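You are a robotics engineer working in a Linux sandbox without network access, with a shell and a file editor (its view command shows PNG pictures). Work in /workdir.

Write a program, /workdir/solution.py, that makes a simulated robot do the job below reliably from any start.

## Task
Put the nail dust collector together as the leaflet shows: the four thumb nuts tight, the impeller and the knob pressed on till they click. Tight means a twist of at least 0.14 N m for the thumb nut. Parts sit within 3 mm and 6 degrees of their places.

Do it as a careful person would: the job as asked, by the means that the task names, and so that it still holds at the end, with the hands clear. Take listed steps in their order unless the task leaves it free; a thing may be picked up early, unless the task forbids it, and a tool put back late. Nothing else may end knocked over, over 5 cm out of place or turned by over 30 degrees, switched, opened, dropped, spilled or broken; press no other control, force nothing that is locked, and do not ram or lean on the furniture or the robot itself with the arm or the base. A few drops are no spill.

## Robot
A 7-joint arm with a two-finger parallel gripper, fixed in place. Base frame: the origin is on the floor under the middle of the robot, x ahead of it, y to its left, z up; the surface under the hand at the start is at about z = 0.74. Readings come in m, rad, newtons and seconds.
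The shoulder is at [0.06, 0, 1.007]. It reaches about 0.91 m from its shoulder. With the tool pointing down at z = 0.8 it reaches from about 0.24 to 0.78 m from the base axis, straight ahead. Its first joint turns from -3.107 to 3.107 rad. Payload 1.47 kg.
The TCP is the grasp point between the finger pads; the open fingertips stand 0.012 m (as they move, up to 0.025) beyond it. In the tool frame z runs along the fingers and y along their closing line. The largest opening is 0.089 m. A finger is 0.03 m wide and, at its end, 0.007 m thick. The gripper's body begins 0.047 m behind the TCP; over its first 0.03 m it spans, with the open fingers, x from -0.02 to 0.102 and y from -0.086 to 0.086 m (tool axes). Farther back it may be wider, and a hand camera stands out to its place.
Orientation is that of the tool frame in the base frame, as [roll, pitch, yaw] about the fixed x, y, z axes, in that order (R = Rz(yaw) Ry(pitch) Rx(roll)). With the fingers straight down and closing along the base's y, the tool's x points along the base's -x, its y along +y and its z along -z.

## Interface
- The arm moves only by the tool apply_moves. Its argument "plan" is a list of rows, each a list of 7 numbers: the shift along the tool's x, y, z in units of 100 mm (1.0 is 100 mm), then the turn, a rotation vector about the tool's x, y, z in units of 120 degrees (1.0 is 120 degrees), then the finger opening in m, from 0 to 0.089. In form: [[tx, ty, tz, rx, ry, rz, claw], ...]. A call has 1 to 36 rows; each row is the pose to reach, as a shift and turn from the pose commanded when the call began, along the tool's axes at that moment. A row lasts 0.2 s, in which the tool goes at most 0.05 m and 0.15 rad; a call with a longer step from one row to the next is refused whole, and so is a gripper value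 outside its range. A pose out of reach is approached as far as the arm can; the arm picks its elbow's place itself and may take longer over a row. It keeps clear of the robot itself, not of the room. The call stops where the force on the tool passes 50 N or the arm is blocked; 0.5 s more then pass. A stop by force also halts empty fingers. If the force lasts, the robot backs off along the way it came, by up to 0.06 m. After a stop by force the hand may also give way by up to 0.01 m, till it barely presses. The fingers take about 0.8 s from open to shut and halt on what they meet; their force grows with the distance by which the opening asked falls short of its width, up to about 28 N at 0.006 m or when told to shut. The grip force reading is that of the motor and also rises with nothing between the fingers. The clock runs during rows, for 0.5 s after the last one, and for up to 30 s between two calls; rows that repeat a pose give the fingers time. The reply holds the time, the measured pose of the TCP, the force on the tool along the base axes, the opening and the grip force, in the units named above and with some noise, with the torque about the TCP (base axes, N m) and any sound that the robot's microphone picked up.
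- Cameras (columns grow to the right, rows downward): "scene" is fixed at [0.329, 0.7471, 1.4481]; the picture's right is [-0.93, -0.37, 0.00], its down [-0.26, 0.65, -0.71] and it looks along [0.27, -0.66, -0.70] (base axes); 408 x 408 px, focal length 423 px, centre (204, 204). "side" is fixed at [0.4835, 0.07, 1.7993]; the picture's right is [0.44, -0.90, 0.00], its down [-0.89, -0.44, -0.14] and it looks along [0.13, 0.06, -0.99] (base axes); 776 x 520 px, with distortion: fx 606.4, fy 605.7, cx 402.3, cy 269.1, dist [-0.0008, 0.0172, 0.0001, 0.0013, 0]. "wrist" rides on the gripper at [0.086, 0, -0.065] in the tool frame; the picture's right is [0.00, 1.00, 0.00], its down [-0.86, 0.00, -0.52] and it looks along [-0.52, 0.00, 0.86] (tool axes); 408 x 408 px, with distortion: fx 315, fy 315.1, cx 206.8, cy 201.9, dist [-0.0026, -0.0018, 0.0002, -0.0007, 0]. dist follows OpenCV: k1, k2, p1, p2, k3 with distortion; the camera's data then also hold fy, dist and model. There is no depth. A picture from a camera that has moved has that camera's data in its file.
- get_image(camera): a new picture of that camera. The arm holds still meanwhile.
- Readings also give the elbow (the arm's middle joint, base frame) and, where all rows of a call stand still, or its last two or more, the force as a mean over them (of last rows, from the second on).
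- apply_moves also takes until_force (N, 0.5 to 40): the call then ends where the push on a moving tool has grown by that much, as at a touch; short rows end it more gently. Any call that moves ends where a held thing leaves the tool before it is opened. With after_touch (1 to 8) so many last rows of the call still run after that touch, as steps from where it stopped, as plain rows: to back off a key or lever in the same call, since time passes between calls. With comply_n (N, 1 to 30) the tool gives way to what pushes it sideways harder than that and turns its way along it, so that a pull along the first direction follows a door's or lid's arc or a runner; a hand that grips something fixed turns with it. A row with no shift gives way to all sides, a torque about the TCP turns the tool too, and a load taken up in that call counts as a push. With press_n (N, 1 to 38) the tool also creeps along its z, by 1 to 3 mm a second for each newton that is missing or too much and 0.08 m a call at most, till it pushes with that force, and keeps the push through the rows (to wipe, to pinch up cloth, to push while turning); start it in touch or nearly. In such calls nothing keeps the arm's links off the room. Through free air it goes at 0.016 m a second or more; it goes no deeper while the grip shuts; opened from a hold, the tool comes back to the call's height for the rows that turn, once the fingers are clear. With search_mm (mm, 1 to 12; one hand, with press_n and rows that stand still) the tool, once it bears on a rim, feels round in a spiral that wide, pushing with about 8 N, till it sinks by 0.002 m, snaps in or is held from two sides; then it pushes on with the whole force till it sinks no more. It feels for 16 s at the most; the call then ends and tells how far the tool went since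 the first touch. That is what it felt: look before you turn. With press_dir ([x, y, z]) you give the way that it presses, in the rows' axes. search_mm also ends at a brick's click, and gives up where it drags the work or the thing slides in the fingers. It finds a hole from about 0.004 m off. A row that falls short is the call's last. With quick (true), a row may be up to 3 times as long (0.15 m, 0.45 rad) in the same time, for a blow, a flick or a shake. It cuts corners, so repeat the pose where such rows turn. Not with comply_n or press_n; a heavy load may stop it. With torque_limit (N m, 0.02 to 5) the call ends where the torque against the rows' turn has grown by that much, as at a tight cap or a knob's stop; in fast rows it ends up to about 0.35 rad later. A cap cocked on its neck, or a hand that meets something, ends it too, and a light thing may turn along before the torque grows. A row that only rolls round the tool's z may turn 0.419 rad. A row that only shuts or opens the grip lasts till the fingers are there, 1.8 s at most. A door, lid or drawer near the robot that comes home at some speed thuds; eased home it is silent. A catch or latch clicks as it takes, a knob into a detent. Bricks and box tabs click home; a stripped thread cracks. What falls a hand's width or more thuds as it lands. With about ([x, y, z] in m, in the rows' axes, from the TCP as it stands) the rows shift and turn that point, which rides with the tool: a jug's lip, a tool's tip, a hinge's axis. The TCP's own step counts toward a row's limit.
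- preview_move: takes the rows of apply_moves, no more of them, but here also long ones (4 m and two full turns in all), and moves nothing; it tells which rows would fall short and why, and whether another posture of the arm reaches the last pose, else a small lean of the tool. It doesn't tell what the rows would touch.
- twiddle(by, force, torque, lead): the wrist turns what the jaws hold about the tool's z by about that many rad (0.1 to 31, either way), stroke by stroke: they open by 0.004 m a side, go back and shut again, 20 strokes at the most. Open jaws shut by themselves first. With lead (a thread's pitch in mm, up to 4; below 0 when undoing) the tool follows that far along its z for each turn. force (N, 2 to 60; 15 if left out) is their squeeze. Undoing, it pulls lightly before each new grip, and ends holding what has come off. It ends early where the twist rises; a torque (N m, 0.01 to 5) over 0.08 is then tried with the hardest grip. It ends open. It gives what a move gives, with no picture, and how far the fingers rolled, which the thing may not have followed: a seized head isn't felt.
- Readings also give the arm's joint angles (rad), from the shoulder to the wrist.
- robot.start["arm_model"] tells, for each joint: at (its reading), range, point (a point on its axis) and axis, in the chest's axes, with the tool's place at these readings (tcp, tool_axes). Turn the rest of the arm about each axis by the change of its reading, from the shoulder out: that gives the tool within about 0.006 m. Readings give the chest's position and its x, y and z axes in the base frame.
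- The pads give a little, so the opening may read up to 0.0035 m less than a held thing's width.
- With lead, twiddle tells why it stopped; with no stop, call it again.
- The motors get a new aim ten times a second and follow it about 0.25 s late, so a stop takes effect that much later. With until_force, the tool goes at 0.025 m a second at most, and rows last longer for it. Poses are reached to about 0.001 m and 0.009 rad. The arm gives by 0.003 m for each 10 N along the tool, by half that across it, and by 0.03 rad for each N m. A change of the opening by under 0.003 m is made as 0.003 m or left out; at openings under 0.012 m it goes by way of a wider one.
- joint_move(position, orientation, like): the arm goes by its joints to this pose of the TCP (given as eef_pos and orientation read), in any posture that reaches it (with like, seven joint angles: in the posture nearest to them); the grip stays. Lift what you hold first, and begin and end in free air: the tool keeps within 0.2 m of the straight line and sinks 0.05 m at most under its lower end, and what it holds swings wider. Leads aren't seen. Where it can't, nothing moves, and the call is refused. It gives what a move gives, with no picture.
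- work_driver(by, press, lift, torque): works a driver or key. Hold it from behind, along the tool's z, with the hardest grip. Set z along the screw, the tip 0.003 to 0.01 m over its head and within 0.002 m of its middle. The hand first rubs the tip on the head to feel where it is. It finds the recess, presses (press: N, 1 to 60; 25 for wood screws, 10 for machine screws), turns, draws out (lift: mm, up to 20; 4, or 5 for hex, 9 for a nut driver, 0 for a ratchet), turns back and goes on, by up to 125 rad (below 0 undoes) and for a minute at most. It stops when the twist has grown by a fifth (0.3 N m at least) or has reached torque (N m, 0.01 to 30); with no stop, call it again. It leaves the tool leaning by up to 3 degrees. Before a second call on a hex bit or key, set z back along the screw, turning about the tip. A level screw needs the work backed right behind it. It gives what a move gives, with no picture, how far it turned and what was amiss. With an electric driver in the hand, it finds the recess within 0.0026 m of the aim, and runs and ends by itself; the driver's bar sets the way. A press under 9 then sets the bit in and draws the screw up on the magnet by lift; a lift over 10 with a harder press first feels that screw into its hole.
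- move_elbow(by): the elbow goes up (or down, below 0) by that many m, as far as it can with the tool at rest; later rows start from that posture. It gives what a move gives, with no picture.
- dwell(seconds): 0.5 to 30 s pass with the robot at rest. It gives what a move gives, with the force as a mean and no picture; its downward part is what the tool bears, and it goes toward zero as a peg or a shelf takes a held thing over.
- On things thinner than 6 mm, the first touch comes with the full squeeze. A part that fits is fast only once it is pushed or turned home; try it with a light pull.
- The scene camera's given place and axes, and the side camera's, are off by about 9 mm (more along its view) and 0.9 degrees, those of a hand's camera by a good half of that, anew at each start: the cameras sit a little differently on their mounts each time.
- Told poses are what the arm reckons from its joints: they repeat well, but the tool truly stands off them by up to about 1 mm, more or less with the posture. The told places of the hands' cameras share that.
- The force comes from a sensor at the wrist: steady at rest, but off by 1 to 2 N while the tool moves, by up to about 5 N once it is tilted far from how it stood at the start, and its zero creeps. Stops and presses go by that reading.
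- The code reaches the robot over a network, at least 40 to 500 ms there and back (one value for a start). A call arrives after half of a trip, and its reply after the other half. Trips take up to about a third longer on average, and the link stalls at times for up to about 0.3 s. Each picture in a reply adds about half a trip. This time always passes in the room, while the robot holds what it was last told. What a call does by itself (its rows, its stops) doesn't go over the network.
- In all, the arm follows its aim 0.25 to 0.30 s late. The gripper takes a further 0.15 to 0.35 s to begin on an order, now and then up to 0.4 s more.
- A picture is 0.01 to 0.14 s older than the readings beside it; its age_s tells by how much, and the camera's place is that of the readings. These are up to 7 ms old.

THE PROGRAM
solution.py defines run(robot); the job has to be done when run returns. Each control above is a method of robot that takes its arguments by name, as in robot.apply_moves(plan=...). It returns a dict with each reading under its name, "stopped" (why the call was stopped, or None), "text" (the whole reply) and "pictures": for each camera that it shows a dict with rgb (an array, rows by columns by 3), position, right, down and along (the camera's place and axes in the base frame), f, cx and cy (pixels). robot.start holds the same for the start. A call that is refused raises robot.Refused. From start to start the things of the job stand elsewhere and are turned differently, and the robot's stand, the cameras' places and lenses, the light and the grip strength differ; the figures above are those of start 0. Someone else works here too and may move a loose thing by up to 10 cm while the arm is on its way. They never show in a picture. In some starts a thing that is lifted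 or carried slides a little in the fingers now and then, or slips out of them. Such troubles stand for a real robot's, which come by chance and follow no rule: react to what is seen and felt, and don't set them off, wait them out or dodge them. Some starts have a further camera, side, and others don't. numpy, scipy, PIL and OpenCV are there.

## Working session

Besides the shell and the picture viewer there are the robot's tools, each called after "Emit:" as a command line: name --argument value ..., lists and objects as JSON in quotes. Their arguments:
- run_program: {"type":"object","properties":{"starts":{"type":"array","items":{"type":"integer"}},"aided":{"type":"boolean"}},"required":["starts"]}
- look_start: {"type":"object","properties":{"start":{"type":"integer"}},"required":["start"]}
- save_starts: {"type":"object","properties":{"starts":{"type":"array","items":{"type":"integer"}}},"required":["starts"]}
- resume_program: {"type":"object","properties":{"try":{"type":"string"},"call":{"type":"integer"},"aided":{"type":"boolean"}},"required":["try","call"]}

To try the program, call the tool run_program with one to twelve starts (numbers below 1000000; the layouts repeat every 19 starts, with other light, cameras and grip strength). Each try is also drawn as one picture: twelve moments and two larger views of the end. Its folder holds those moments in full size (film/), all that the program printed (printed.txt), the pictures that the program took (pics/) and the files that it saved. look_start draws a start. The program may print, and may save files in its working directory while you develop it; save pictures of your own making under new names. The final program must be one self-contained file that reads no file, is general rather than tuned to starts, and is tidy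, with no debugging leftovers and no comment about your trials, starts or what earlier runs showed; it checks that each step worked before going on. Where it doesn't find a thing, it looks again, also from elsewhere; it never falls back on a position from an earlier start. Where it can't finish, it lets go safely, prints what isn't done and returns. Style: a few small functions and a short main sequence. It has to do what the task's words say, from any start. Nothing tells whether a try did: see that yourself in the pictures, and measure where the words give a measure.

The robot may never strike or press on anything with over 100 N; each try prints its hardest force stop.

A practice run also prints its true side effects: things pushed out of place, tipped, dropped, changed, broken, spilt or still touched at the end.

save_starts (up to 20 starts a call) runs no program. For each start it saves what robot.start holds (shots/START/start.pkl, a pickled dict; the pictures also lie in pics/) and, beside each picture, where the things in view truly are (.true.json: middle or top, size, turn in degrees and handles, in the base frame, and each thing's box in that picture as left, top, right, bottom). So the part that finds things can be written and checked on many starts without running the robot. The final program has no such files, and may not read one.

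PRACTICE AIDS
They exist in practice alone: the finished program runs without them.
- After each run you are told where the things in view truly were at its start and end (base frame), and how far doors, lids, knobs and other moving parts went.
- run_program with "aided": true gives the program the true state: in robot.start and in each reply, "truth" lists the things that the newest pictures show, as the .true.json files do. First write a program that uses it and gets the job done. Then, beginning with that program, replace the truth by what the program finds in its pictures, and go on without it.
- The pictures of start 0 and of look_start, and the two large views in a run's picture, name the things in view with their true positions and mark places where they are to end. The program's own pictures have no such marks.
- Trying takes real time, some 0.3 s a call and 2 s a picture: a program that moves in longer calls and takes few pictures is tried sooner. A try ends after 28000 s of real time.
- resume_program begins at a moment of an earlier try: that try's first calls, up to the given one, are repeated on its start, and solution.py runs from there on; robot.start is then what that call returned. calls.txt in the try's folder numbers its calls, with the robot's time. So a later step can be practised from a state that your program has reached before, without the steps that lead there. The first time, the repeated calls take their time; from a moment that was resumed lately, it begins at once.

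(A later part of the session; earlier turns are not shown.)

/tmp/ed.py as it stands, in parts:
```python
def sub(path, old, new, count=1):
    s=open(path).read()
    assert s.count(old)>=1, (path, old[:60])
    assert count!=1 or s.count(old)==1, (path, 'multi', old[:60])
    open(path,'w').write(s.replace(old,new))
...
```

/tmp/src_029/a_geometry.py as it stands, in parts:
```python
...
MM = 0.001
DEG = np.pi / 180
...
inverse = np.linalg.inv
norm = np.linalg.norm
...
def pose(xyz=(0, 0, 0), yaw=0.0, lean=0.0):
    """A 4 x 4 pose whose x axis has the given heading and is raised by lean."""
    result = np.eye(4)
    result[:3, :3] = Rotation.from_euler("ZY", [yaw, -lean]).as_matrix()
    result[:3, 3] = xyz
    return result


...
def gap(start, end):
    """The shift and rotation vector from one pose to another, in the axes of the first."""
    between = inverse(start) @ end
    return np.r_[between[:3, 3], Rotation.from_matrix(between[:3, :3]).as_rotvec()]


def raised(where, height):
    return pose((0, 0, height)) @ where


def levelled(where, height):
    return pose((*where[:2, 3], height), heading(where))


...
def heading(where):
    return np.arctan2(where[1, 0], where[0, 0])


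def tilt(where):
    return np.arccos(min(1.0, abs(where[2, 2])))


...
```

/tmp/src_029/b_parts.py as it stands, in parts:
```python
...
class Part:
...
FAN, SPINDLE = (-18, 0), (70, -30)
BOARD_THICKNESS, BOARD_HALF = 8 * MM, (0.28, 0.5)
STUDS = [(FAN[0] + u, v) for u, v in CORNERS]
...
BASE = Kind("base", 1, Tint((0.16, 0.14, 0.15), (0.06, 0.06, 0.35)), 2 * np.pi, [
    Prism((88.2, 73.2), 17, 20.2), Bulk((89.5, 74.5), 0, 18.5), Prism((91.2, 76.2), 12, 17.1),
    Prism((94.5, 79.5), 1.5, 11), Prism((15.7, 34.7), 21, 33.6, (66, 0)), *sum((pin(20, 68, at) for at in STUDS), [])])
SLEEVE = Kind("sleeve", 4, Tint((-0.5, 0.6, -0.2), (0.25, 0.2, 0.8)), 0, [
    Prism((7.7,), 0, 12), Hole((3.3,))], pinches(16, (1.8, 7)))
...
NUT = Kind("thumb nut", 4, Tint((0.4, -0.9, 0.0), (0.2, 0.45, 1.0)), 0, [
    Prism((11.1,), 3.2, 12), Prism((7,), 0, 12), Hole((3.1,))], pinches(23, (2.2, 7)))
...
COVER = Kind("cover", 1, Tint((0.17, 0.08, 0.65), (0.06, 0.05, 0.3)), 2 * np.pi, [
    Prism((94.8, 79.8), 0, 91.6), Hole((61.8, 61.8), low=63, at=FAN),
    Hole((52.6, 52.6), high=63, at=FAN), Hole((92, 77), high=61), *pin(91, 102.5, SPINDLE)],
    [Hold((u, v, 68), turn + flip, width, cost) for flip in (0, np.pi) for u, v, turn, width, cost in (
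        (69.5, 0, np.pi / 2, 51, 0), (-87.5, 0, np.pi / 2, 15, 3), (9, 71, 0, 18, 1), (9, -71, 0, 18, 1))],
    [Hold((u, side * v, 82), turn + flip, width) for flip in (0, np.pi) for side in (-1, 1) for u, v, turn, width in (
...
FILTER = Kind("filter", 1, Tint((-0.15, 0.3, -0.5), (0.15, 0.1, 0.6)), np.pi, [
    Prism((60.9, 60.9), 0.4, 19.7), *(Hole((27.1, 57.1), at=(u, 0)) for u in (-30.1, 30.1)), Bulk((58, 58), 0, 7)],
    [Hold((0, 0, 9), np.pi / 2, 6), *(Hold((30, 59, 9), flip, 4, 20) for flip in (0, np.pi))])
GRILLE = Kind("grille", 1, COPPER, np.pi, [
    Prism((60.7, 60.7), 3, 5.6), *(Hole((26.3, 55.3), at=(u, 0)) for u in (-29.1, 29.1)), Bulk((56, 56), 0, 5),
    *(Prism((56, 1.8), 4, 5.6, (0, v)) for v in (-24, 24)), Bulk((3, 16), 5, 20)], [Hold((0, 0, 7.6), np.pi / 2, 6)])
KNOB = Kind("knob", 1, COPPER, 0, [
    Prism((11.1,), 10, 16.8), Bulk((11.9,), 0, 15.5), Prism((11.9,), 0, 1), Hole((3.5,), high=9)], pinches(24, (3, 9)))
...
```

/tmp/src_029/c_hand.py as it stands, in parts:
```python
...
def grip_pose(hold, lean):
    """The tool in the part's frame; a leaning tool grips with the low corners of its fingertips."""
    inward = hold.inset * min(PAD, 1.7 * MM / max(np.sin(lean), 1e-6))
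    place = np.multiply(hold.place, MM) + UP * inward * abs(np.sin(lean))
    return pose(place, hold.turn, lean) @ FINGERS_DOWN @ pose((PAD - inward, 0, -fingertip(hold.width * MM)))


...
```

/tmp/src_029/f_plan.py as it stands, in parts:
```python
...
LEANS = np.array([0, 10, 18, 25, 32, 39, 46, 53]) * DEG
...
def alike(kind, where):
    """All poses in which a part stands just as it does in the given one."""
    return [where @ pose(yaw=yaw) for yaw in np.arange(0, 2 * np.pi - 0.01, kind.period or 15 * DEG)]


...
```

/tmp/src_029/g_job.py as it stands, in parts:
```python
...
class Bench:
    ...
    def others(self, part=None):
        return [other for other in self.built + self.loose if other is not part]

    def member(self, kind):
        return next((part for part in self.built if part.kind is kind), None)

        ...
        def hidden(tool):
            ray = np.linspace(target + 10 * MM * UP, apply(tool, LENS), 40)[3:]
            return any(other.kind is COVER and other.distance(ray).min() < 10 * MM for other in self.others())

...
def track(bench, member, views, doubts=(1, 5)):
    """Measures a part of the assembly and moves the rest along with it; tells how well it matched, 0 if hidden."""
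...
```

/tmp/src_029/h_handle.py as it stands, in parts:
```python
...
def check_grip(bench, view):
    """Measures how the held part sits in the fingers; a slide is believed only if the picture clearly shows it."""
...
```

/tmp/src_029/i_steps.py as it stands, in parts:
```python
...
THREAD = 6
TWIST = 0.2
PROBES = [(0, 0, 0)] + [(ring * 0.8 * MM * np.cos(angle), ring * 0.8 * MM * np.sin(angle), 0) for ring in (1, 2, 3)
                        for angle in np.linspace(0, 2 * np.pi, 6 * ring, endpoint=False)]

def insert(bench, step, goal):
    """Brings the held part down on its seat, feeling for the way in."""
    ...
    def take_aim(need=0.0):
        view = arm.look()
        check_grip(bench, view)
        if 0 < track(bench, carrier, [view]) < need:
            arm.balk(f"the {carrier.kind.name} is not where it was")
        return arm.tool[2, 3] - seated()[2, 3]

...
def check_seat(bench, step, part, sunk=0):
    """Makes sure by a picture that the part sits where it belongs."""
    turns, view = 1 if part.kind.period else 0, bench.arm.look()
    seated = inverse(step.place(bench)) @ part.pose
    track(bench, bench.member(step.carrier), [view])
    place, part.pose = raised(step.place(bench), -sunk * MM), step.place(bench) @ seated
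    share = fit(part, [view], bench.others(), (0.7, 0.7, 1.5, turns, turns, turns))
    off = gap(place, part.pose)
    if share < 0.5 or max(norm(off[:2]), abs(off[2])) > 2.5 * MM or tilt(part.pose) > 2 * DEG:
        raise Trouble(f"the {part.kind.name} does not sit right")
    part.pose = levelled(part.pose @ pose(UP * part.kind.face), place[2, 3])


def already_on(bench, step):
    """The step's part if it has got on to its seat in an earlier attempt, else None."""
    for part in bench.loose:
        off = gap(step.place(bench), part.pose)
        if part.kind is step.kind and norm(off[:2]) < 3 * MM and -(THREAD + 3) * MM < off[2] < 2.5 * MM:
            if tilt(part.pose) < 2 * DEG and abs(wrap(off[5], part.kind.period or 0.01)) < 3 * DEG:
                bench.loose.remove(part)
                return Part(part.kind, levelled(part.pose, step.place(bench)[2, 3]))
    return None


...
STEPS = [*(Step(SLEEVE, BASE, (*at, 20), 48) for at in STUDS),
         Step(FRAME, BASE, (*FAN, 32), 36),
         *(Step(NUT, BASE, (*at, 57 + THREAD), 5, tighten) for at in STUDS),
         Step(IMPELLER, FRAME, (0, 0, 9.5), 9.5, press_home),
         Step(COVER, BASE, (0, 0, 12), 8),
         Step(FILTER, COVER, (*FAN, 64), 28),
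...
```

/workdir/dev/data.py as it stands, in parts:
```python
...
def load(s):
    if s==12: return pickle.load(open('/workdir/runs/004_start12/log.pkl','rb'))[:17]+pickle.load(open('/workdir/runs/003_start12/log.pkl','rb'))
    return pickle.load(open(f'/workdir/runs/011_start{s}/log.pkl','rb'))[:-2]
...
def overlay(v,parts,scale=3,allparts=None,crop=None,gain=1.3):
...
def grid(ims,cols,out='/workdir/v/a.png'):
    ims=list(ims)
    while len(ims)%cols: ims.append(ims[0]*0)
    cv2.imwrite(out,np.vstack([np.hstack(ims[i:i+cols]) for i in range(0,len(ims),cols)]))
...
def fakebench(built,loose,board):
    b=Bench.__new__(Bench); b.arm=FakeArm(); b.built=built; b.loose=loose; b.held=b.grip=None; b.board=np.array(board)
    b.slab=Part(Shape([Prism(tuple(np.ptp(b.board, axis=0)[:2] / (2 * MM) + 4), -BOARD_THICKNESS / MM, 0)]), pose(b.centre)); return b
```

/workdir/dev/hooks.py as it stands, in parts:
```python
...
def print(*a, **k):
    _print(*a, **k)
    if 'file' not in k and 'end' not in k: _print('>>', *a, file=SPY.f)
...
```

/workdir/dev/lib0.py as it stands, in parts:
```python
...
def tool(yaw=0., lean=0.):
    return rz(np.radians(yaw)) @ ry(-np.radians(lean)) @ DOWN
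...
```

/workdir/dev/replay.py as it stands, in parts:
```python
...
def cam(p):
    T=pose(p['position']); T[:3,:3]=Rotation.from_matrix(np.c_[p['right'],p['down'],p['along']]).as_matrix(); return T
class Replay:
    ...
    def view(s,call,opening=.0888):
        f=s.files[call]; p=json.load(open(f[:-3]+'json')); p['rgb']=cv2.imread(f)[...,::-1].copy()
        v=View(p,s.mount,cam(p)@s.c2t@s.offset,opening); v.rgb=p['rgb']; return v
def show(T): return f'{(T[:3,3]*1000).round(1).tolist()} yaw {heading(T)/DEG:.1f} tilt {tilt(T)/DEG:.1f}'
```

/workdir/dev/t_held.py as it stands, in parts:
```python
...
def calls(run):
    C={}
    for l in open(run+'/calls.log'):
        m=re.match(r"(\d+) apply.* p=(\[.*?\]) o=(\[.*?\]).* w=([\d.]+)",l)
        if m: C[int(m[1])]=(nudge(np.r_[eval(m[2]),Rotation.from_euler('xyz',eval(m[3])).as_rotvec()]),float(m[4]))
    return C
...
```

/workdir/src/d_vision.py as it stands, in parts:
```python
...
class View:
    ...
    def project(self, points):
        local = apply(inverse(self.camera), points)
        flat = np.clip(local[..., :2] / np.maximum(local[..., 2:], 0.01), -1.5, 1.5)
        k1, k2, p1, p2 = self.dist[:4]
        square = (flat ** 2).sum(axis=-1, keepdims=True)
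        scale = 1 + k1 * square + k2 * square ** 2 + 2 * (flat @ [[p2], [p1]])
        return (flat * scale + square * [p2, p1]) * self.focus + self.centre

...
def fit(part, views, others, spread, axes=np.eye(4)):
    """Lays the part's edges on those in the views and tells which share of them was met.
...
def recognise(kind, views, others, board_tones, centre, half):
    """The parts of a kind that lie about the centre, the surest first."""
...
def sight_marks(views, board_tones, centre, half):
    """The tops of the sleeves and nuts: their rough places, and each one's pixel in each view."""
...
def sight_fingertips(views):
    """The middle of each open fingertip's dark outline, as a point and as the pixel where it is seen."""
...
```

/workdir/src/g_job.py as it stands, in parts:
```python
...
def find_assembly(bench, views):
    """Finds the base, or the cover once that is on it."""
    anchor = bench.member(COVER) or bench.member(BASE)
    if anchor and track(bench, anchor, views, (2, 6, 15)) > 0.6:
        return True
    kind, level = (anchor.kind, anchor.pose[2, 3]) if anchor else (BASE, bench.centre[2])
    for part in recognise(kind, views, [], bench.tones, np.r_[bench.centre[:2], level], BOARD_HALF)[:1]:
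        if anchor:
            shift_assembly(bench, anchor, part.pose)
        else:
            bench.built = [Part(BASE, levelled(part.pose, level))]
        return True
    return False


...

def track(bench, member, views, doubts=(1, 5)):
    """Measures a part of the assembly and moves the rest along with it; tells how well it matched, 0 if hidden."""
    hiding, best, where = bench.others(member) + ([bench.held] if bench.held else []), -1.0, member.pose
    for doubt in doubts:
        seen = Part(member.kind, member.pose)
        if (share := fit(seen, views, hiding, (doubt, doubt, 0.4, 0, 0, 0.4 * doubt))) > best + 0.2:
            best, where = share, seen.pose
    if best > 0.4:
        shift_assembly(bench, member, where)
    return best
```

View /workdir/v/a.png

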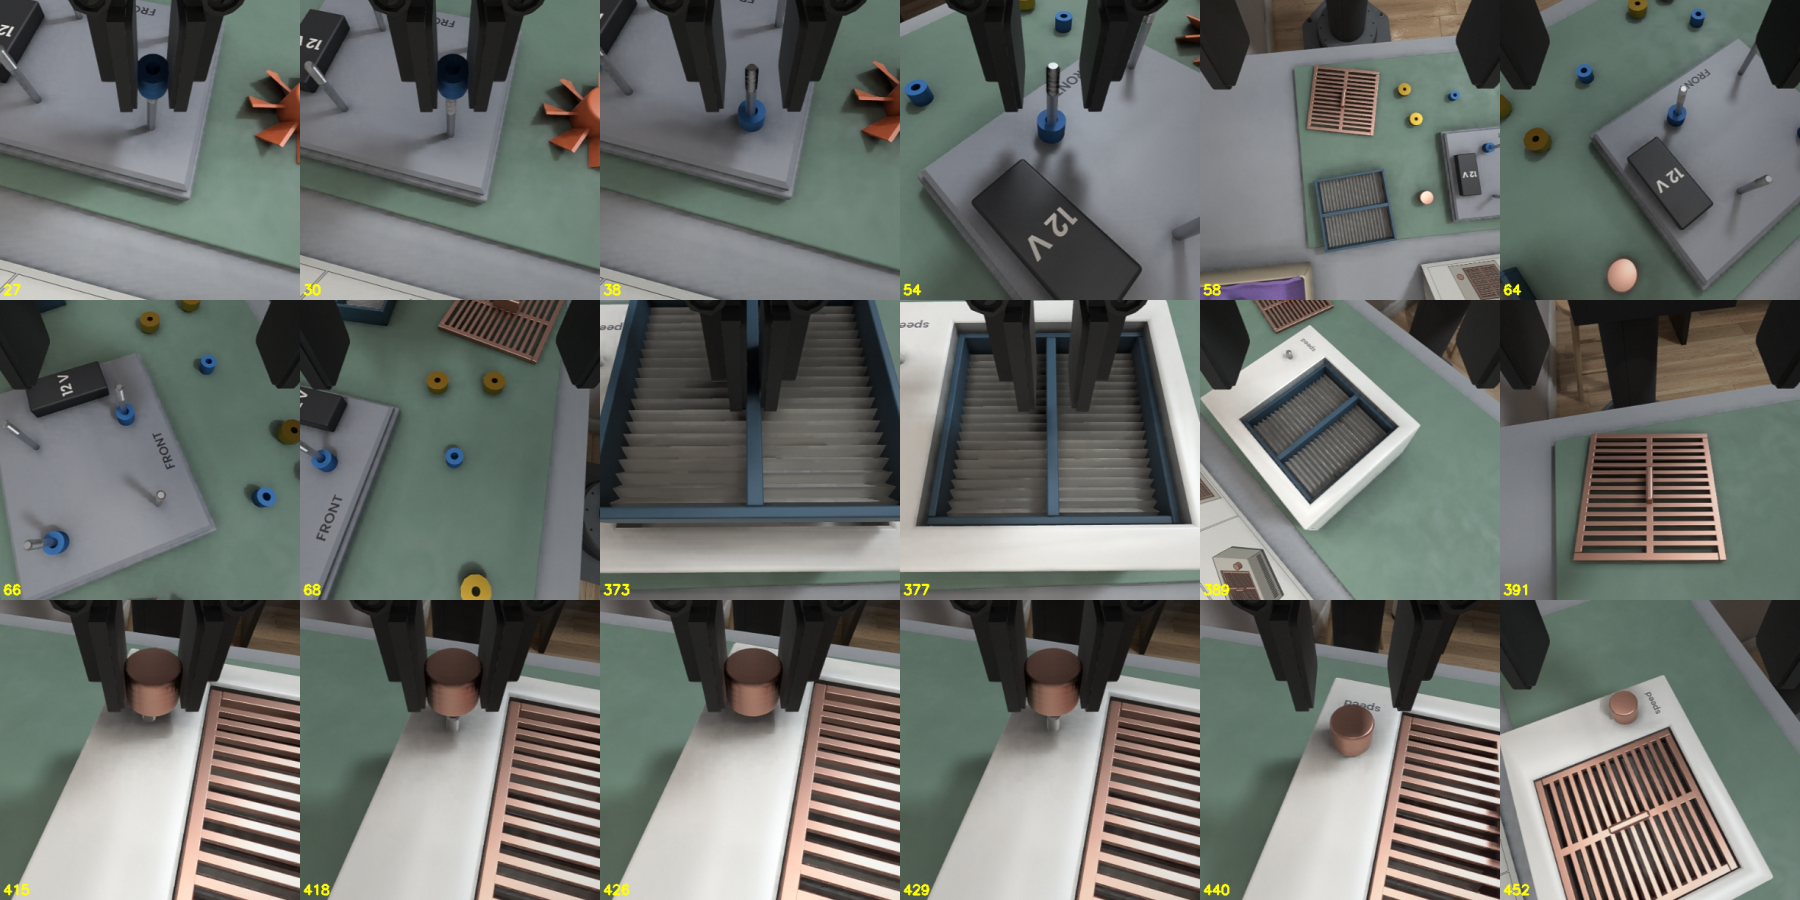

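Emit:
save_starts --starts '[401,403,404,405,406,407,408,409,410,411]'

```text
shots/401: start.pkl, pics/000_scene.true.json, pics/000_wrist.true.json, pics/000_side.true.json
shots/403: start.pkl, pics/000_scene.true.json, pics/000_wrist.true.json, pics/000_side.true.json
shots/404: start.pkl, pics/000_scene.true.json, pics/000_wrist.true.json, pics/000_side.true.json
shots/405: start.pkl, pics/000_scene.true.json, pics/000_wrist.true.json, pics/000_side.true.json
shots/406: start.pkl, pics/000_scene.true.json, pics/000_wrist.true.json, pics/000_side.true.json
shots/407: start.pkl, pics/000_scene.true.json, pics/000_wrist.true.json, pics/000_side.true.json
shots/408: start.pkl, pics/000_scene.true.json, pics/000_wrist.true.json, pics/000_side.true.json
shots/409: start.pkl, pics/000_scene.true.json, pics/000_wrist.true.json, pics/000_side.true.json
shots/410: start.pkl, pics/000_scene.true.json, pics/000_wrist.true.json, pics/000_side.true.json
shots/411: start.pkl, pics/000_scene.true.json, pics/000_wrist.true.json, pics/000_side.true.json
```

```bash
cd /workdir; cat > /tmp/r4.py <<'EOF'
import sys; sys.path.insert(0,'/workdir/dev')
from replay import *
R=Replay('029_start402'); z=R.board[0,2]
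views=[R.view(c) for c in R.calls[:7]]
marks,sight=sight_marks(views,R.tones,R.board.mean(0),BOARD_HALF); print(len(marks),len(sight))
for p,px in sight_fingertips(views): print('tip miss',(views[0].project(p)-px).round(2))
base=Part(BASE,pose((.718,.202,z),-np.pi/2)); print(fit(base,views,[],(2,2,2,0.5,0.5,1)),show(base.pose))
for c,kind,car,seat,op in ((38,SLEEVE,BASE,(*STUDS[0],20),.024),(54,SLEEVE,BASE,(*STUDS[1],20),.024),(377,FILTER,COVER,(*FAN,64),.015),(403,GRILLE,COVER,(*FAN,84),.015),(440,KNOB,COVER,(*SPINDLE,94),.033)):
  for hide in (0,1):
    v=R.view(c,op); B=Part(BASE,levelled(base.pose,z)); built=[B]+([Part(COVER,B.pose@pose((0,0,.012)))] if car is COVER else [])
    part=Part(kind,built[-1].pose@pose(np.multiply(seat,MM)))
    b=fakebench(built,[part]*hide,R.board); s0=track(b,built[-1],[v],(1,5)); b.loose=[]
    place=built[-1].pose@pose(np.multiply(seat,MM)); part.pose=place; t=1 if kind.period else 0
    s=fit(part,[v],b.others(),(.7,.7,1.5,t,t,t)); o=gap(place,part.pose)
    q=Part(car,built[-1].pose); s2=fit(q,[v],[part],(1,1,2,0,0,.4))
    print(c,kind.name,'hide',hide,f'track {s0:.2f}',show(built[-1].pose),f'fit {s:.2f}',(o[:3]/MM).round(1),f'tilt {tilt(part.pose)/DEG:.1f}', f'carrier free z {s2:.2f} {(q.pose[2,3]-built[-1].pose[2,3])/MM:.1f}')
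EOF
timeout 550 python /tmp/r4.py 2>&1 | tail -16
```

```text
8 48
tip miss [-0.1   0.25]
tip miss [-0.1   0.15]
0.8459926663174437 [718.9, 204.1, 747.5] yaw -89.8 tilt 0.3
38 sleeve hide 0 track 0.88 [719.2, 203.0, 746.8] yaw -89.8 tilt 0.0 fit 0.95 [-0.7  0.1  2.1] tilt 0.0 carrier free z 0.88 1.9
38 sleeve hide 1 track 0.88 [719.2, 203.0, 746.8] yaw -89.8 tilt 0.0 fit 0.95 [-0.7  0.1  2.1] tilt 0.0 carrier free z 0.88 1.9
54 sleeve hide 0 track 0.92 [718.8, 203.0, 746.8] yaw -89.9 tilt 0.0 fit 0.95 [0.1 0.3 2.4] tilt 0.0 carrier free z 0.96 1.6
54 sleeve hide 1 track 0.92 [718.8, 203.0, 746.8] yaw -89.9 tilt 0.0 fit 0.95 [0.1 0.3 2.4] tilt 0.0 carrier free z 0.96 1.6
377 filter hide 0 track 0.59 [718.6, 203.2, 758.8] yaw -91.0 tilt 0.0 fit 0.81 [-0.2  0.2  1.1] tilt 0.2 carrier free z 0.86 0.6
377 filter hide 1 track 0.85 [718.6, 203.2, 758.8] yaw -91.0 tilt 0.0 fit 0.81 [-0.2  0.3  1.1] tilt 0.2 carrier free z 0.85 0.6
403 grille hide 0 track 0.43 [718.9, 205.0, 758.8] yaw -91.0 tilt 0.0 fit 0.94 [1.1 0.8 1.1] tilt 0.1 carrier free z 0.79 0.4
403 grille hide 1 track 0.71 [718.9, 205.0, 758.8] yaw -91.0 tilt 0.0 fit 0.94 [1.1 0.8 1.1] tilt 0.1 carrier free z 0.81 0.4
440 knob hide 0 track 0.84 [716.7, 203.5, 758.8] yaw -91.3 tilt 0.0 fit 0.86 [0.  0.5 1.8] tilt 0.0 carrier free z 0.91 0.9
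440 knob hide 1 track 0.71 [716.8, 204.2, 758.8] yaw -90.3 tilt 0.0 fit 0.86 [ 0.2 -0.3  2.3] tilt 0.0 carrier free z 0.90 1.0
```

```bash
cd /workdir; cat > /tmp/r5.py <<'EOF'
import sys; sys.path.insert(0,'/workdir/dev')
from replay import *
for n in map(int,sys.argv[1:]):
    R=Replay(f'029_start{n}'); z=R.board[0,2]
    views=[R.view(c) for c in R.calls[:7]]
    base=recognise(BASE,views,[],R.tones,R.board.mean(0),BOARD_HALF)[0]
    base=Part(BASE,levelled(base.pose,z)); out=''
    for c in R.calls[8:20]:
        q=Part(BASE,base.pose); s=fit(q,[R.view(c,.02)],[],(1.5,1.5,2,0,0,.6)); out+=f' {(q.pose[2,3]-z)/MM:.1f}' if s>.75 else ' -'
    print(n,f'level {z*1000:.1f} mount',(gap(np.eye(4),R.mount)*1000).round(1),(R.offset[:2,3]*1000).round(1),'base dz close:',out,flush=True)
EOF
(timeout 570 python /tmp/r5.py 400 401 402 403 404 405 > /tmp/o1.txt 2>&1 &); timeout 570 python /tmp/r5.py 406 407 408 409 410 411 > /tmp/o2.txt 2>&1; sleep 10; cat /tmp/o1.txt /tmp/o2.txt | head -30
```

```text
400 level 748.0 mount [-2.4 -0.8 -5.5 -0.7  0.8  0.5] [-0.6  1.4] base dz close:  -0.1 -0.2 -0.1 0.5 -0.3 -0.2 -0.1 0.8 -0.5 -0.3 -0.4 -
401 level 748.9 mount [-1.6  0.9 -3.2 -4.3 -3.3 -3.5] [-0.7 -0.9] base dz close:  -0.1 1.4 1.5 0.0 -0.6 -0.8 -0.7 - -0.1 0.0 -0.1 -0.4
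402 level 746.8 mount [ 2.4 -1.1 16.1  3.5 -0.5  2.9] [-1.   0.8] base dz close:  0.6 0.8 0.6 0.8 1.9 1.2 1.1 1.3 1.6 0.8 - -
403 level 747.2 mount [-3.1 -0.2 -1.1 -2.2 -1.   0. ] [-1.8  0.6] base dz close:  1.1 0.9 0.8 0.8 1.1 -0.5 0.8 0.6 0.8 1.3 0.6 -
404 level 747.1 mount [ -0.6   1.   -3.5  -6.2 -10.7   7. ] [-2.1  0.3] base dz close:  0.4 0.7 1.7 0.6 1.5 0.8 -0.0 0.1 0.0 -0.2 -0.1 -0.2
405 level 747.5 mount [ -1.5  -3.    1.1 -10.3  -1.7  -2.7] [-0.3 -1.2] base dz close:  0.3 0.6 0.4 0.7 0.6 0.6 0.4 0.7 0.2 0.6 0.7 0.9
406 level 747.3 mount [ 0.1 -0.2 13.5  8.2 -2.7  2.5] [-0.   0.9] base dz close:  0.2 0.3 0.4 0.2 0.5 0.5 0.9 0.9 0.8 1.6 0.7 -
407 level 748.4 mount [ -1.4   1.5  -1.3  -4.2   0.7 -11.7] [-0.6  1.5] base dz close:  -0.6 0.1 -0.5 -0.1 -0.2 0.2 0.2 -0.4 -0.6 -0.0 -0.4 0.4
408 level 746.8 mount [ 6.6  2.  -0.5  5.2 -9.4 -0.6] [-1.9  0.8] base dz close:  0.9 0.9 1.0 0.8 1.6 2.0 0.3 0.6 0.4 1.6 0.7 0.4
409 level 747.3 mount [-0.8 -2.6 -0.6 -3.3  2.1 -1.3] [-0.2 -1. ] base dz close:  -0.3 0.1 0.1 -0.0 0.0 0.5 0.2 0.4 0.6 1.4 0.3 -
410 level 748.2 mount [ -5.7   2.1   4.2 -13.6   2.1   8.1] [-0.2 -0.5] base dz close:  -1.1 -0.7 -0.5 0.4 -0.9 -1.4 -1.7 -0.3 -0.5 -1.1 -0.9 -1.1
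411 level 747.7 mount [ 3.1 -3.3  1.6  4.1 -2.1 -3.8] [-0.5 -0.6] base dz close:  -0.0 0.1 0.2 0.1 0.5 0.5 0.5 0.9 0.5 0.5 0.5 0.0
```

```bash
cd /workdir; cat > /tmp/r6.py <<'EOF'
import sys; sys.path.insert(0,'/workdir/dev')
from replay import *
R=Replay('029_start400'); z=R.board[0,2]; ims=[]
g0=grip_pose(COVER.holds[0],0); g4=grip_pose(COVER.holds[4],0)
c=Part(COVER,pose((.617,.3015,z+.012),-89.2*DEG)); v=R.view(414); print('414',fit(c,[v],[],(2,2,.3,.5,.5,1)),show(c.pose),'tool',show(v.tool), 'planned',show(c.pose@g0))
for call in (420,422,435,461,523,525):
    v=R.view(call,.049); res=[]
    for dz in (0,-6,-12,-18):
        q=Part(COVER,raised(v.tool@inverse(g0),dz*MM)); s=fit(q,[v],[],(3,1,3,1.5,3,1),pose(yaw=heading(v.tool))); res.append((s,q))
    s,q=max(res,key=lambda r:r[0]); o=gap(v.tool@inverse(g0),q.pose)
    print(call,[round(float(r[0]),2) for r in res],show(q.pose),'off',(o[:3]/MM).round(1),(o[3:]/DEG).round(1),'tool z',round(v.tool[2,3],4))
    b=fakebench([],[],R.board); b.held=Part(COVER,np.eye(4)); b.grip=g0; b.arm.tool=v.tool
    try: check_grip(b,v); o=gap(v.tool@inverse(g0),b.held.pose); print('     check_grip',(o[:3]/MM).round(1),(o[3:]/DEG).round(1))
    except Trouble as e: print('    ',e)
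    ims.append(overlay(v,[q],scale=1))
grid(ims,3)
EOF
rm -f v/a.png; timeout 550 python /tmp/r6.py 2>&1 | tail -16; sed -n 412,422p runs/029_start400/calls.txt
```

```text
414 0.8545454545454545 [617.0, 301.7, 760.4] yaw -89.3 tilt 0.1 tool [617.5, 232.2, 904.6] yaw 1.0 tilt 0.4 planned [617.6, 232.0, 850.8] yaw 0.7 tilt 0.1
420 [0.56, 0.87, 0.88, 0.89] [610.7, 306.4, 837.2] yaw -88.9 tilt 0.1 off [  0.3   1.  -12.3] [ 0.2 -0.2  0.1] tool z 0.9399
     check_grip [  0.5   1.  -12.3] [-0.1 -0.3  0.1]
422 [0.63, 0.85, 0.87, 0.78] [608.5, 307.6, 778.1] yaw -89.0 tilt 0.1 off [  0.1   1.1 -12.2] [ 0.2 -0.1  0.1] tool z 0.8808
     check_grip [  0.4   1.  -12.2] [-0.1 -0.3  0.1]
435 [0.66, 0.87, 0.89, 0.88] [605.7, 305.6, 769.2] yaw -88.9 tilt 0.2 off [  0.1   1.2 -12.1] [ 0.3 -0.   0. ] tool z 0.872
     check_grip [  0.1   1.2 -12.1] [ 0.2 -0.1  0. ]
461 [0.36, 0.78, 0.88, 0.86] [607.0, 298.7, 778.7] yaw -89.2 tilt 1.1 off [ -0.2   1.6 -11.8] [0.7 0.2 0.1] tool z 0.8814
     check_grip [ -0.3   1.7 -11.7] [0.7 0.2 0.1]
523 [0.81, 0.91, 0.47, 0.56] [617.5, 301.8, 849.3] yaw -89.2 tilt 0.3 off [-0.4  0.6 -0.5] [0.  0.3 0.1] tool z 0.9405
     check_grip [-0.3  0.6 -0.4] [0.  0.3 0.1]
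525 [0.77, 0.89, 0.55, 0.28] [615.0, 302.3, 777.1] yaw -89.2 tilt 0.0 off [-0.5  0.6 -0.4] [0.  0.4 0. ] tool z 0.8686
     check_grip [-0.4  0.6 -0.4] [-0.   0.3  0. ]
412 1518.7 s get_image
413 1545.9 s apply_moves
414 1546.2 s get_image
415 1548.2 s apply_moves
416 1552.6 s apply_moves
417 1554.6 s apply_moves
418 1556.1 s apply_moves
419 1558.5 s apply_moves
420 1558.8 s get_image
421 1563.1 s apply_moves
422 1563.3 s get_image
```

View /workdir/v/a.png

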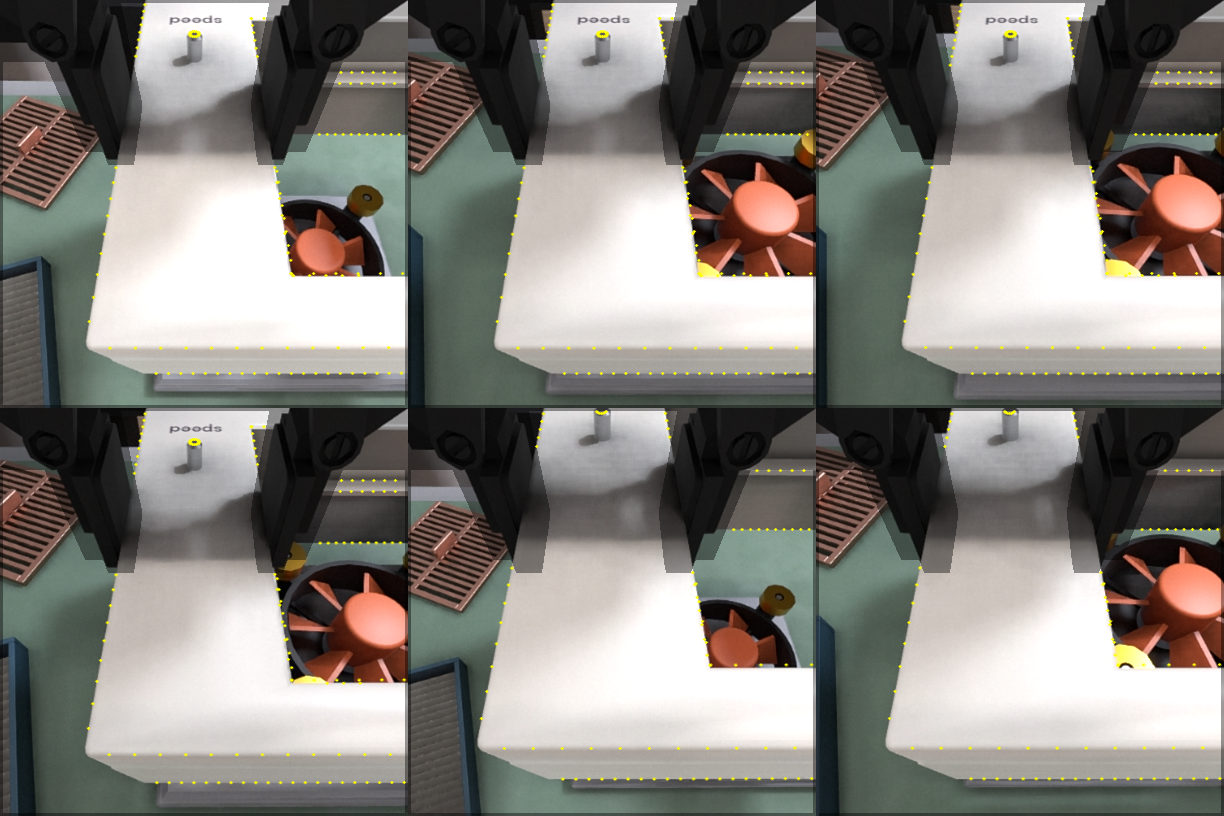

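```bash
cd /workdir; cat > /tmp/r7.py <<'EOF'
import sys; sys.path.insert(0,'/workdir/dev')
from replay import *
src=open('/tmp/chk.py').read(); T={}; exec(src[:src.index('ST=')],T); T=T['R']
rng=np.random.default_rng(1)
def assembly(base,n):
    P=[Part(BASE,base)]
    for st in STEPS[:n]:
        c=next(p for p in P if p.kind is st.carrier)
        P.append(Part(st.kind,raised(c.pose@pose(np.multiply(st.seat,MM)),-THREAD*MM*(st.kind is NUT))))
    return P
for n in map(int,sys.argv[1:]):
    R=Replay(f'029_start{n}'); z=R.board[0,2]; x,y,t=T[n]['b']; base=pose((x*MM,y*MM,z),t*DEG)
    tools={c:cam(json.load(open(f[:-3]+'json')))@R.c2t@R.offset for c,f in R.files.items()}
    for k in (10,11,12,13):
        st=STEPS[k]; seat=assembly(base,k+1)[-1].pose; cands=[]
        for c,nx in zip(R.calls[-45:],R.calls[-44:]+[None]):
            if nx and norm((tools[nx]-tools[c])[:2,3])<.03: continue
            for h in st.kind.holds[:1] if st.kind is KNOB else st.kind.holds:
                for l in LEANS:
                    for w in alike(st.kind,seat):
                        o=gap(raised(w@grip_pose(h,l),.035),tools[c])
                        if norm(o[:3])<.009 and norm(o[3:])<.15: cands.append((c,h))
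        if not cands: print(n,st.kind.name,'none'); continue
        c,h=cands[0] if st.kind is not KNOB else cands[-1]; v=R.view(c,(h.width+9)*MM)
        q=Part(st.kind,seat); tt=1 if st.kind.period else 0; fit(q,[v],assembly(base,k),(2,2,1,0,0,tt))
        true=pose((*(q.pose-seat)[:2,3],0))@base; out=f'{n} {st.kind.name:7s}{c}'
        starts=[true@pose((*rng.normal(0,.6*MM,2),0),rng.normal(0,.3*DEG)) for _ in range(5)]
        for hide in (0,1):
            res=[]
            for b0 in starts:
                A=assembly(b0,k); b=fakebench(A,[],R.board); part=Part(st.kind,st.place(b)); b.loose=[part]*hide
                s0=track(b,b.member(st.carrier),[v]); b.loose=[]; place=part.pose=st.place(b)
                s=fit(part,[v],b.others(),(.7,.7,1.5,tt,tt,tt)); o=gap(place,part.pose); res.append((s0,norm(o[:2])/MM,o[2]/MM,tilt(part.pose)/DEG,s))
            r=np.array(res); out+=f' | h{hide} trk {r[:,0].mean():.2f} xy {r[:,1].mean():.1f}/{r[:,1].max():.1f} z {r[:,2].mean():+.1f} tilt {r[:,3].max():.1f} s {r[:,4].min():.2f}'
        print(out,flush=True)
EOF
(timeout 570 python /tmp/r7.py 400 401 402 403 404 405 > /tmp/o1.txt 2>&1 &); timeout 560 python /tmp/r7.py 406 407 408 409 410 411 > /tmp/o2.txt 2>&1; sleep 12; cat /tmp/o1.txt /tmp/o2.txt | sort -k2,2 -s | head -60
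```

```text
400 cover  529 | h0 trk 0.47 xy 1.1/2.2 z -0.6 tilt 1.0 s 0.81 | h1 trk 0.83 xy 1.0/1.5 z -0.3 tilt 0.6 s 0.81
401 cover  399 | h0 trk 0.23 xy 0.7/1.1 z -0.4 tilt 0.6 s 0.90 | h1 trk 0.80 xy 1.4/1.7 z -0.4 tilt 0.8 s 0.90
402 cover  361 | h0 trk 0.54 xy 0.9/1.1 z +1.0 tilt 1.7 s 0.92 | h1 trk 0.80 xy 0.8/1.0 z -0.1 tilt 1.7 s 0.89
403 cover  359 | h0 trk 0.43 xy 0.9/1.2 z +1.6 tilt 0.5 s 0.83 | h1 trk 0.76 xy 1.0/1.3 z +1.7 tilt 0.3 s 0.83
404 cover  349 | h0 trk 0.49 xy 0.3/0.5 z -0.0 tilt 1.1 s 0.82 | h1 trk 0.88 xy 0.5/0.7 z +0.8 tilt 1.1 s 0.83
405 cover  334 | h0 trk 0.45 xy 0.7/0.8 z +0.3 tilt 0.8 s 0.85 | h1 trk 0.84 xy 0.4/0.6 z +1.4 tilt 0.3 s 0.87
406 cover  382 | h0 trk 0.38 xy 0.8/1.2 z +1.4 tilt 0.5 s 0.80 | h1 trk 0.74 xy 0.2/0.2 z +1.6 tilt 0.3 s 0.89
407 cover  353 | h0 trk 0.41 xy 0.7/0.8 z -0.4 tilt 0.4 s 0.88 | h1 trk 0.91 xy 0.9/1.3 z -0.0 tilt 0.4 s 0.85
408 cover  353 | h0 trk 0.33 xy 1.1/1.7 z +0.4 tilt 0.9 s 0.93 | h1 trk 0.86 xy 0.7/0.8 z +0.5 tilt 0.4 s 0.95
409 cover  375 | h0 trk 0.34 xy 1.0/2.0 z +0.7 tilt 0.7 s 0.80 | h1 trk 0.79 xy 0.6/1.3 z +0.9 tilt 0.8 s 0.82
410 cover  336 | h0 trk 0.54 xy 0.7/0.8 z -1.8 tilt 0.8 s 0.93 | h1 trk 0.77 xy 0.8/0.9 z -2.1 tilt 0.8 s 0.92
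411 cover  320 | h0 trk 0.51 xy 0.5/0.5 z +1.7 tilt 0.2 s 0.83 | h1 trk 0.98 xy 1.5/1.5 z +0.7 tilt 0.8 s 0.81
400 filter 573 | h0 trk 0.68 xy 0.7/0.7 z -0.2 tilt 0.3 s 0.96 | h1 trk 0.88 xy 0.7/0.7 z -0.2 tilt 0.2 s 0.96
401 filter 413 | h0 trk 0.72 xy 0.2/0.2 z -0.9 tilt 0.8 s 0.87 | h1 trk 0.98 xy 0.2/0.3 z -0.9 tilt 0.9 s 0.85
402 filter 377 | h0 trk 0.58 xy 0.3/0.3 z +1.1 tilt 0.2 s 0.81 | h1 trk 0.86 xy 0.4/0.4 z +1.1 tilt 0.2 s 0.81
403 filter 373 | h0 trk 0.62 xy 0.8/0.8 z +0.7 tilt 0.1 s 0.91 | h1 trk 0.86 xy 0.7/0.8 z +0.7 tilt 0.1 s 0.90
404 filter 393 | h0 trk 0.58 xy 0.5/0.5 z -0.5 tilt 0.4 s 0.85 | h1 trk 0.85 xy 0.5/0.5 z -0.5 tilt 0.5 s 0.85
405 filter 348 | h0 trk 0.68 xy 0.2/0.2 z +0.4 tilt 0.5 s 0.85 | h1 trk 0.94 xy 0.3/0.3 z +0.4 tilt 0.6 s 0.85
406 filter 396 | h0 trk 0.57 xy 0.5/0.6 z +0.6 tilt 0.3 s 0.90 | h1 trk 0.84 xy 0.5/0.5 z +0.6 tilt 0.3 s 0.90
407 filter 367 | h0 trk 0.64 xy 0.6/1.0 z -0.4 tilt 0.5 s 0.91 | h1 trk 0.81 xy 0.4/0.4 z -0.4 tilt 0.4 s 0.91
408 filter 372 | h0 trk 0.60 xy 0.7/0.7 z +0.7 tilt 0.3 s 0.92 | h1 trk 0.85 xy 0.7/0.7 z +0.7 tilt 0.3 s 0.92
409 filter 389 | h0 trk 0.58 xy 0.9/0.9 z +0.1 tilt 0.3 s 0.91 | h1 trk 0.81 xy 0.8/0.8 z +0.1 tilt 0.3 s 0.90
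410 filter 350 | h0 trk 0.67 xy 0.7/1.3 z -1.0 tilt 0.3 s 0.90 | h1 trk 0.87 xy 0.7/1.0 z -1.0 tilt 0.3 s 0.89
411 filter 334 | h0 trk 0.60 xy 0.7/0.8 z +0.0 tilt 0.2 s 0.96 | h1 trk 0.75 xy 0.6/0.7 z +0.0 tilt 0.2 s 0.94
400 grille 587 | h0 trk 0.92 xy 1.0/1.0 z -0.2 tilt 0.1 s 0.93 | h1 trk 0.92 xy 1.0/1.0 z -0.2 tilt 0.1 s 0.93
401 grille 427 | h0 trk 0.89 xy 0.5/0.6 z -0.8 tilt 0.1 s 0.94 | h1 trk 0.90 xy 0.5/0.6 z -0.7 tilt 0.1 s 0.95
402 grille 403 | h0 trk 0.75 xy 0.9/0.9 z +1.2 tilt 0.1 s 0.93 | h1 trk 0.75 xy 0.9/0.9 z +1.2 tilt 0.1 s 0.93
403 grille 387 | h0 trk 0.72 xy 0.5/0.5 z +0.6 tilt 0.2 s 0.88 | h1 trk 0.72 xy 0.5/0.5 z +0.6 tilt 0.2 s 0.88
404 grille 407 | h0 trk 0.78 xy 0.0/0.1 z +0.2 tilt 0.2 s 0.93 | h1 trk 0.78 xy 0.0/0.1 z +0.2 tilt 0.2 s 0.93
405 grille 362 | h0 trk 0.81 xy 0.7/1.1 z +0.7 tilt 0.6 s 0.90 | h1 trk 0.81 xy 0.7/1.1 z +0.7 tilt 0.6 s 0.90
406 grille 410 | h0 trk 0.77 xy 0.7/1.0 z +1.1 tilt 0.6 s 0.92 | h1 trk 0.77 xy 0.7/1.0 z +1.1 tilt 0.6 s 0.92
407 grille 381 | h0 trk 0.87 xy 0.9/1.2 z -0.0 tilt 0.2 s 0.95 | h1 trk 0.87 xy 0.9/1.2 z -0.0 tilt 0.2 s 0.95
408 grille 386 | h0 trk 0.89 xy 0.4/0.4 z +0.4 tilt 0.2 s 0.93 | h1 trk 0.89 xy 0.4/0.4 z +0.4 tilt 0.2 s 0.93
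409 grille 403 | h0 trk 0.91 xy 0.6/0.7 z +0.2 tilt 0.1 s 0.95 | h1 trk 0.91 xy 0.6/0.7 z +0.2 tilt 0.1 s 0.95
410 grille 364 | h0 trk 0.81 xy 0.6/0.7 z -1.0 tilt 0.2 s 0.94 | h1 trk 0.81 xy 0.6/0.7 z -1.0 tilt 0.2 s 0.94
411 grille 348 | h0 trk 0.90 xy 0.8/0.9 z +0.2 tilt 0.3 s 0.93 | h1 trk 0.90 xy 0.8/0.9 z +0.2 tilt 0.3 s 0.93
400 knob   614 | h0 trk 0.81 xy 0.5/0.5 z +0.8 tilt 0.0 s 0.86 | h1 trk 0.98 xy 0.5/0.5 z +0.8 tilt 0.0 s 0.86
401 knob   441 | h0 trk 0.86 xy 0.7/0.7 z +1.2 tilt 0.0 s 0.93 | h1 trk 1.00 xy 0.7/0.7 z +1.2 tilt 0.0 s 0.93
402 knob   440 | h0 trk 0.82 xy 0.5/0.6 z +1.8 tilt 0.0 s 0.86 | h1 trk 0.99 xy 0.6/0.6 z +1.7 tilt 0.0 s 0.86
403 knob   401 | h0 trk 0.86 xy 0.4/0.4 z +1.5 tilt 0.0 s 0.81 | h1 trk 0.99 xy 0.4/0.4 z +1.5 tilt 0.0 s 0.81
404 knob   426 | h0 trk 0.82 xy 0.1/0.1 z +0.7 tilt 0.0 s 0.81 | h1 trk 1.00 xy 0.1/0.1 z +0.7 tilt 0.0 s 0.81
405 knob   381 | h0 trk 0.84 xy 0.6/0.6 z +1.3 tilt 0.0 s 0.88 | h1 trk 1.00 xy 0.6/0.6 z +1.3 tilt 0.0 s 0.88
406 knob   429 | h0 trk 0.75 xy 0.5/0.6 z +1.5 tilt 0.0 s 0.74 | h1 trk 0.93 xy 0.5/0.6 z +1.5 tilt 0.0 s 0.74
407 knob   403 | h0 trk 0.81 xy 0.6/0.6 z +0.7 tilt 0.0 s 0.84 | h1 trk 1.00 xy 0.6/0.6 z +0.7 tilt 0.0 s 0.84
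408 knob   405 | h0 trk 0.83 xy 0.6/0.7 z +1.1 tilt 0.0 s 0.86 | h1 trk 0.99 xy 0.6/0.6 z +1.1 tilt 0.0 s 0.86
409 knob   424 | h0 trk 0.75 xy 0.7/0.8 z +0.9 tilt 0.0 s 0.86 | h1 trk 0.90 xy 0.7/0.8 z +0.8 tilt 0.0 s 0.88
410 knob   379 | h0 trk 0.86 xy 0.3/0.3 z +0.1 tilt 0.0 s 0.84 | h1 trk 0.99 xy 0.3/0.4 z +0.1 tilt 0.0 s 0.86
411 knob   362 | h0 trk 0.79 xy 0.8/0.8 z +0.7 tilt 0.0 s 0.83 | h1 trk 1.00 xy 0.8/0.8 z +0.7 tilt 0.0 s 0.83
```

```bash
cd /workdir; python - <<'EOF'
exec(open('/workdir/dev/ed.py').read())
sub(G,'''    if anchor and track(bench, anchor, views, (2, 6, 15)) > 0.6:''','''    if anchor and track(bench, anchor, views, doubts=(2, 6, 15), need=0.6) > 0.6:''')
sub(G,'''def track(bench, member, views, doubts=(1, 5)):
    """Measures a part of the assembly and moves the rest along with it; tells how well it matched, 0 if hidden."""
    hiding, best, where = bench.others(member) + ([bench.held] if bench.held else []), -1.0, member.pose
''','''def track(bench, member, views, in_front=(), doubts=(1, 5), need=0.4):
    """Measures a part of the assembly and moves the rest along with it; tells how well it matched, 0 if hidden."""
    hiding, best, where = [*bench.others(member), *in_front], -1.0, member.pose
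''')
sub(G,'''    if best > 0.4:
        shift_assembly''','''    if best > need:
        shift_assembly''')
sub(I,'''track(bench, carrier, [view]) < need''','''track(bench, carrier, [view], [bench.held]) < need''')
sub(I,'''    track(bench, bench.member(step.carrier), [view])
''','''    track(bench, bench.member(step.carrier), [view], [part])
''')
sub(I,'''TWIST = 0.2
''','''TWIST = 0.2
TOLERANCE = 3 * MM
''')
sub(I,'''max(norm(off[:2]), abs(off[2])) > 2.5 * MM or''','''max(norm(off[:2]), abs(off[2])) > TOLERANCE or''')
sub(I,'''norm(off[:2]) < 3 * MM and -(THREAD + 3) * MM < off[2] < 2.5 * MM:''','''norm(off[:2]) < TOLERANCE and -THREAD * MM - TOLERANCE < off[2] < TOLERANCE:''')
EOF
grep -n "track(" src/*.py | head; sed -n '/^def check_seat/,/^def carry_out/p' src/i_steps.py
cat > /tmp/r8.py <<'EOF'
import sys; sys.path.insert(0,'/workdir/dev')
from replay import *
rng=np.random.default_rng(2)
def assembly(base,n):
    P=[Part(BASE,base)]
    for st in STEPS[:n]:
        c=next(p for p in P if p.kind is st.carrier)
        P.append(Part(st.kind,raised(c.pose@pose(np.multiply(st.seat,MM)),-THREAD*MM*(st.kind is NUT))))
    return P
for n,(x,y,t),sets in ((400,(.617,.3015,-89.2),((392,394,396),(398,400,402),(404,406,408))),(402,(.7186,.2032,-91),((381,383,385),(444,446,448)))):
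    R=Replay(f'029_start{n}'); true=pose((x,y,R.board[0,2]),t*DEG)
    for cs in sets:
        views=[R.view(c) for c in cs]; out=''
        for need in (.4,.6):
            out+=f' | need {need}:'; rng=np.random.default_rng(2)
            for k in range(8):
                b=fakebench(assembly(true@pose((*rng.normal(0,MM,2),0),rng.normal(0,.4*DEG)),10),[],R.board)
                s=track(b,b.built[0],views,doubts=(2,6,15),need=need); out+=f' {s:.2f}/{norm((b.built[0].pose-true)[:2,3])/MM:.0f}'
        print(n,cs,out,flush=True)
EOF
timeout 560 python /tmp/r8.py 2>&1 | tail
```

```text
src/g_job.py:139:    if anchor and track(bench, anchor, views, doubts=(2, 6, 15), need=0.6) > 0.6:
src/g_job.py:158:def track(bench, member, views, in_front=(), doubts=(1, 5), need=0.4):
src/i_steps.py:23:        if 0 < track(bench, carrier, [view], [bench.held]) < need:
src/i_steps.py:69:    track(bench, bench.member(step.carrier), [view], [part])
def check_seat(bench, step, part, sunk=0):
    """Makes sure by a picture that the part sits where it belongs."""
    turns, view = 1 if part.kind.period else 0, bench.arm.look()
    seated = inverse(step.place(bench)) @ part.pose
    track(bench, bench.member(step.carrier), [view], [part])
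    place, part.pose = raised(step.place(bench), -sunk * MM), step.place(bench) @ seated
    share = fit(part, [view], bench.others(), (0.7, 0.7, 1.5, turns, turns, turns))
    off = gap(place, part.pose)
    if share < 0.5 or max(norm(off[:2]), abs(off[2])) > TOLERANCE or tilt(part.pose) > 2 * DEG:
        raise Trouble(f"the {part.kind.name} does not sit right")
    part.pose = levelled(part.pose @ pose(UP * part.kind.face), place[2, 3])


def already_on(bench, step):
    """The step's part if it has got on to its seat in an earlier attempt, else None."""
    for part in bench.loose:
        off = gap(step.place(bench), part.pose)
        if part.kind is step.kind and norm(off[:2]) < TOLERANCE and -THREAD * MM - TOLERANCE < off[2] < TOLERANCE:
            if tilt(part.pose) < 2 * DEG and abs(wrap(off[5], part.kind.period or 0.01)) < 3 * DEG:
                bench.loose.remove(part)
                return Part(part.kind, levelled(part.pose, step.place(bench)[2, 3]))
    return None


def carry_out(bench, step):
400 (392, 394, 396)  | need 0.4: 0.40/1 0.41/4 0.40/0 0.40/0 0.40/1 0.40/0 0.41/0 0.40/0 | need 0.6: 0.40/1 0.41/3 0.40/1 0.40/1 0.40/1 0.40/1 0.41/1 0.40/0
400 (398, 400, 402)  | need 0.4: 0.49/1 0.49/1 0.50/1 0.49/1 0.49/1 0.50/1 0.50/1 0.50/1 | need 0.6: 0.49/1 0.49/3 0.50/1 0.49/1 0.49/1 0.50/1 0.50/1 0.50/0
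400 (404, 406, 408)  | need 0.4: 0.39/1 0.38/3 0.38/1 0.40/1 0.39/1 0.40/1 0.38/1 0.40/0 | need 0.6: 0.39/1 0.38/3 0.38/1 0.40/1 0.39/1 0.40/1 0.38/1 0.40/0
402 (381, 383, 385)  | need 0.4: 0.42/2 0.48/6 0.42/4 0.43/4 0.42/2 0.43/4 0.43/2 0.43/4 | need 0.6: 0.42/1 0.48/3 0.42/1 0.43/1 0.42/1 0.43/1 0.43/1 0.43/0
402 (444, 446, 448)  | need 0.4: 0.42/2 0.47/6 0.41/2 0.42/2 0.41/2 0.42/2 0.41/2 0.42/2 | need 0.6: 0.42/1 0.47/3 0.41/1 0.42/1 0.41/1 0.42/1 0.41/1 0.42/0
```

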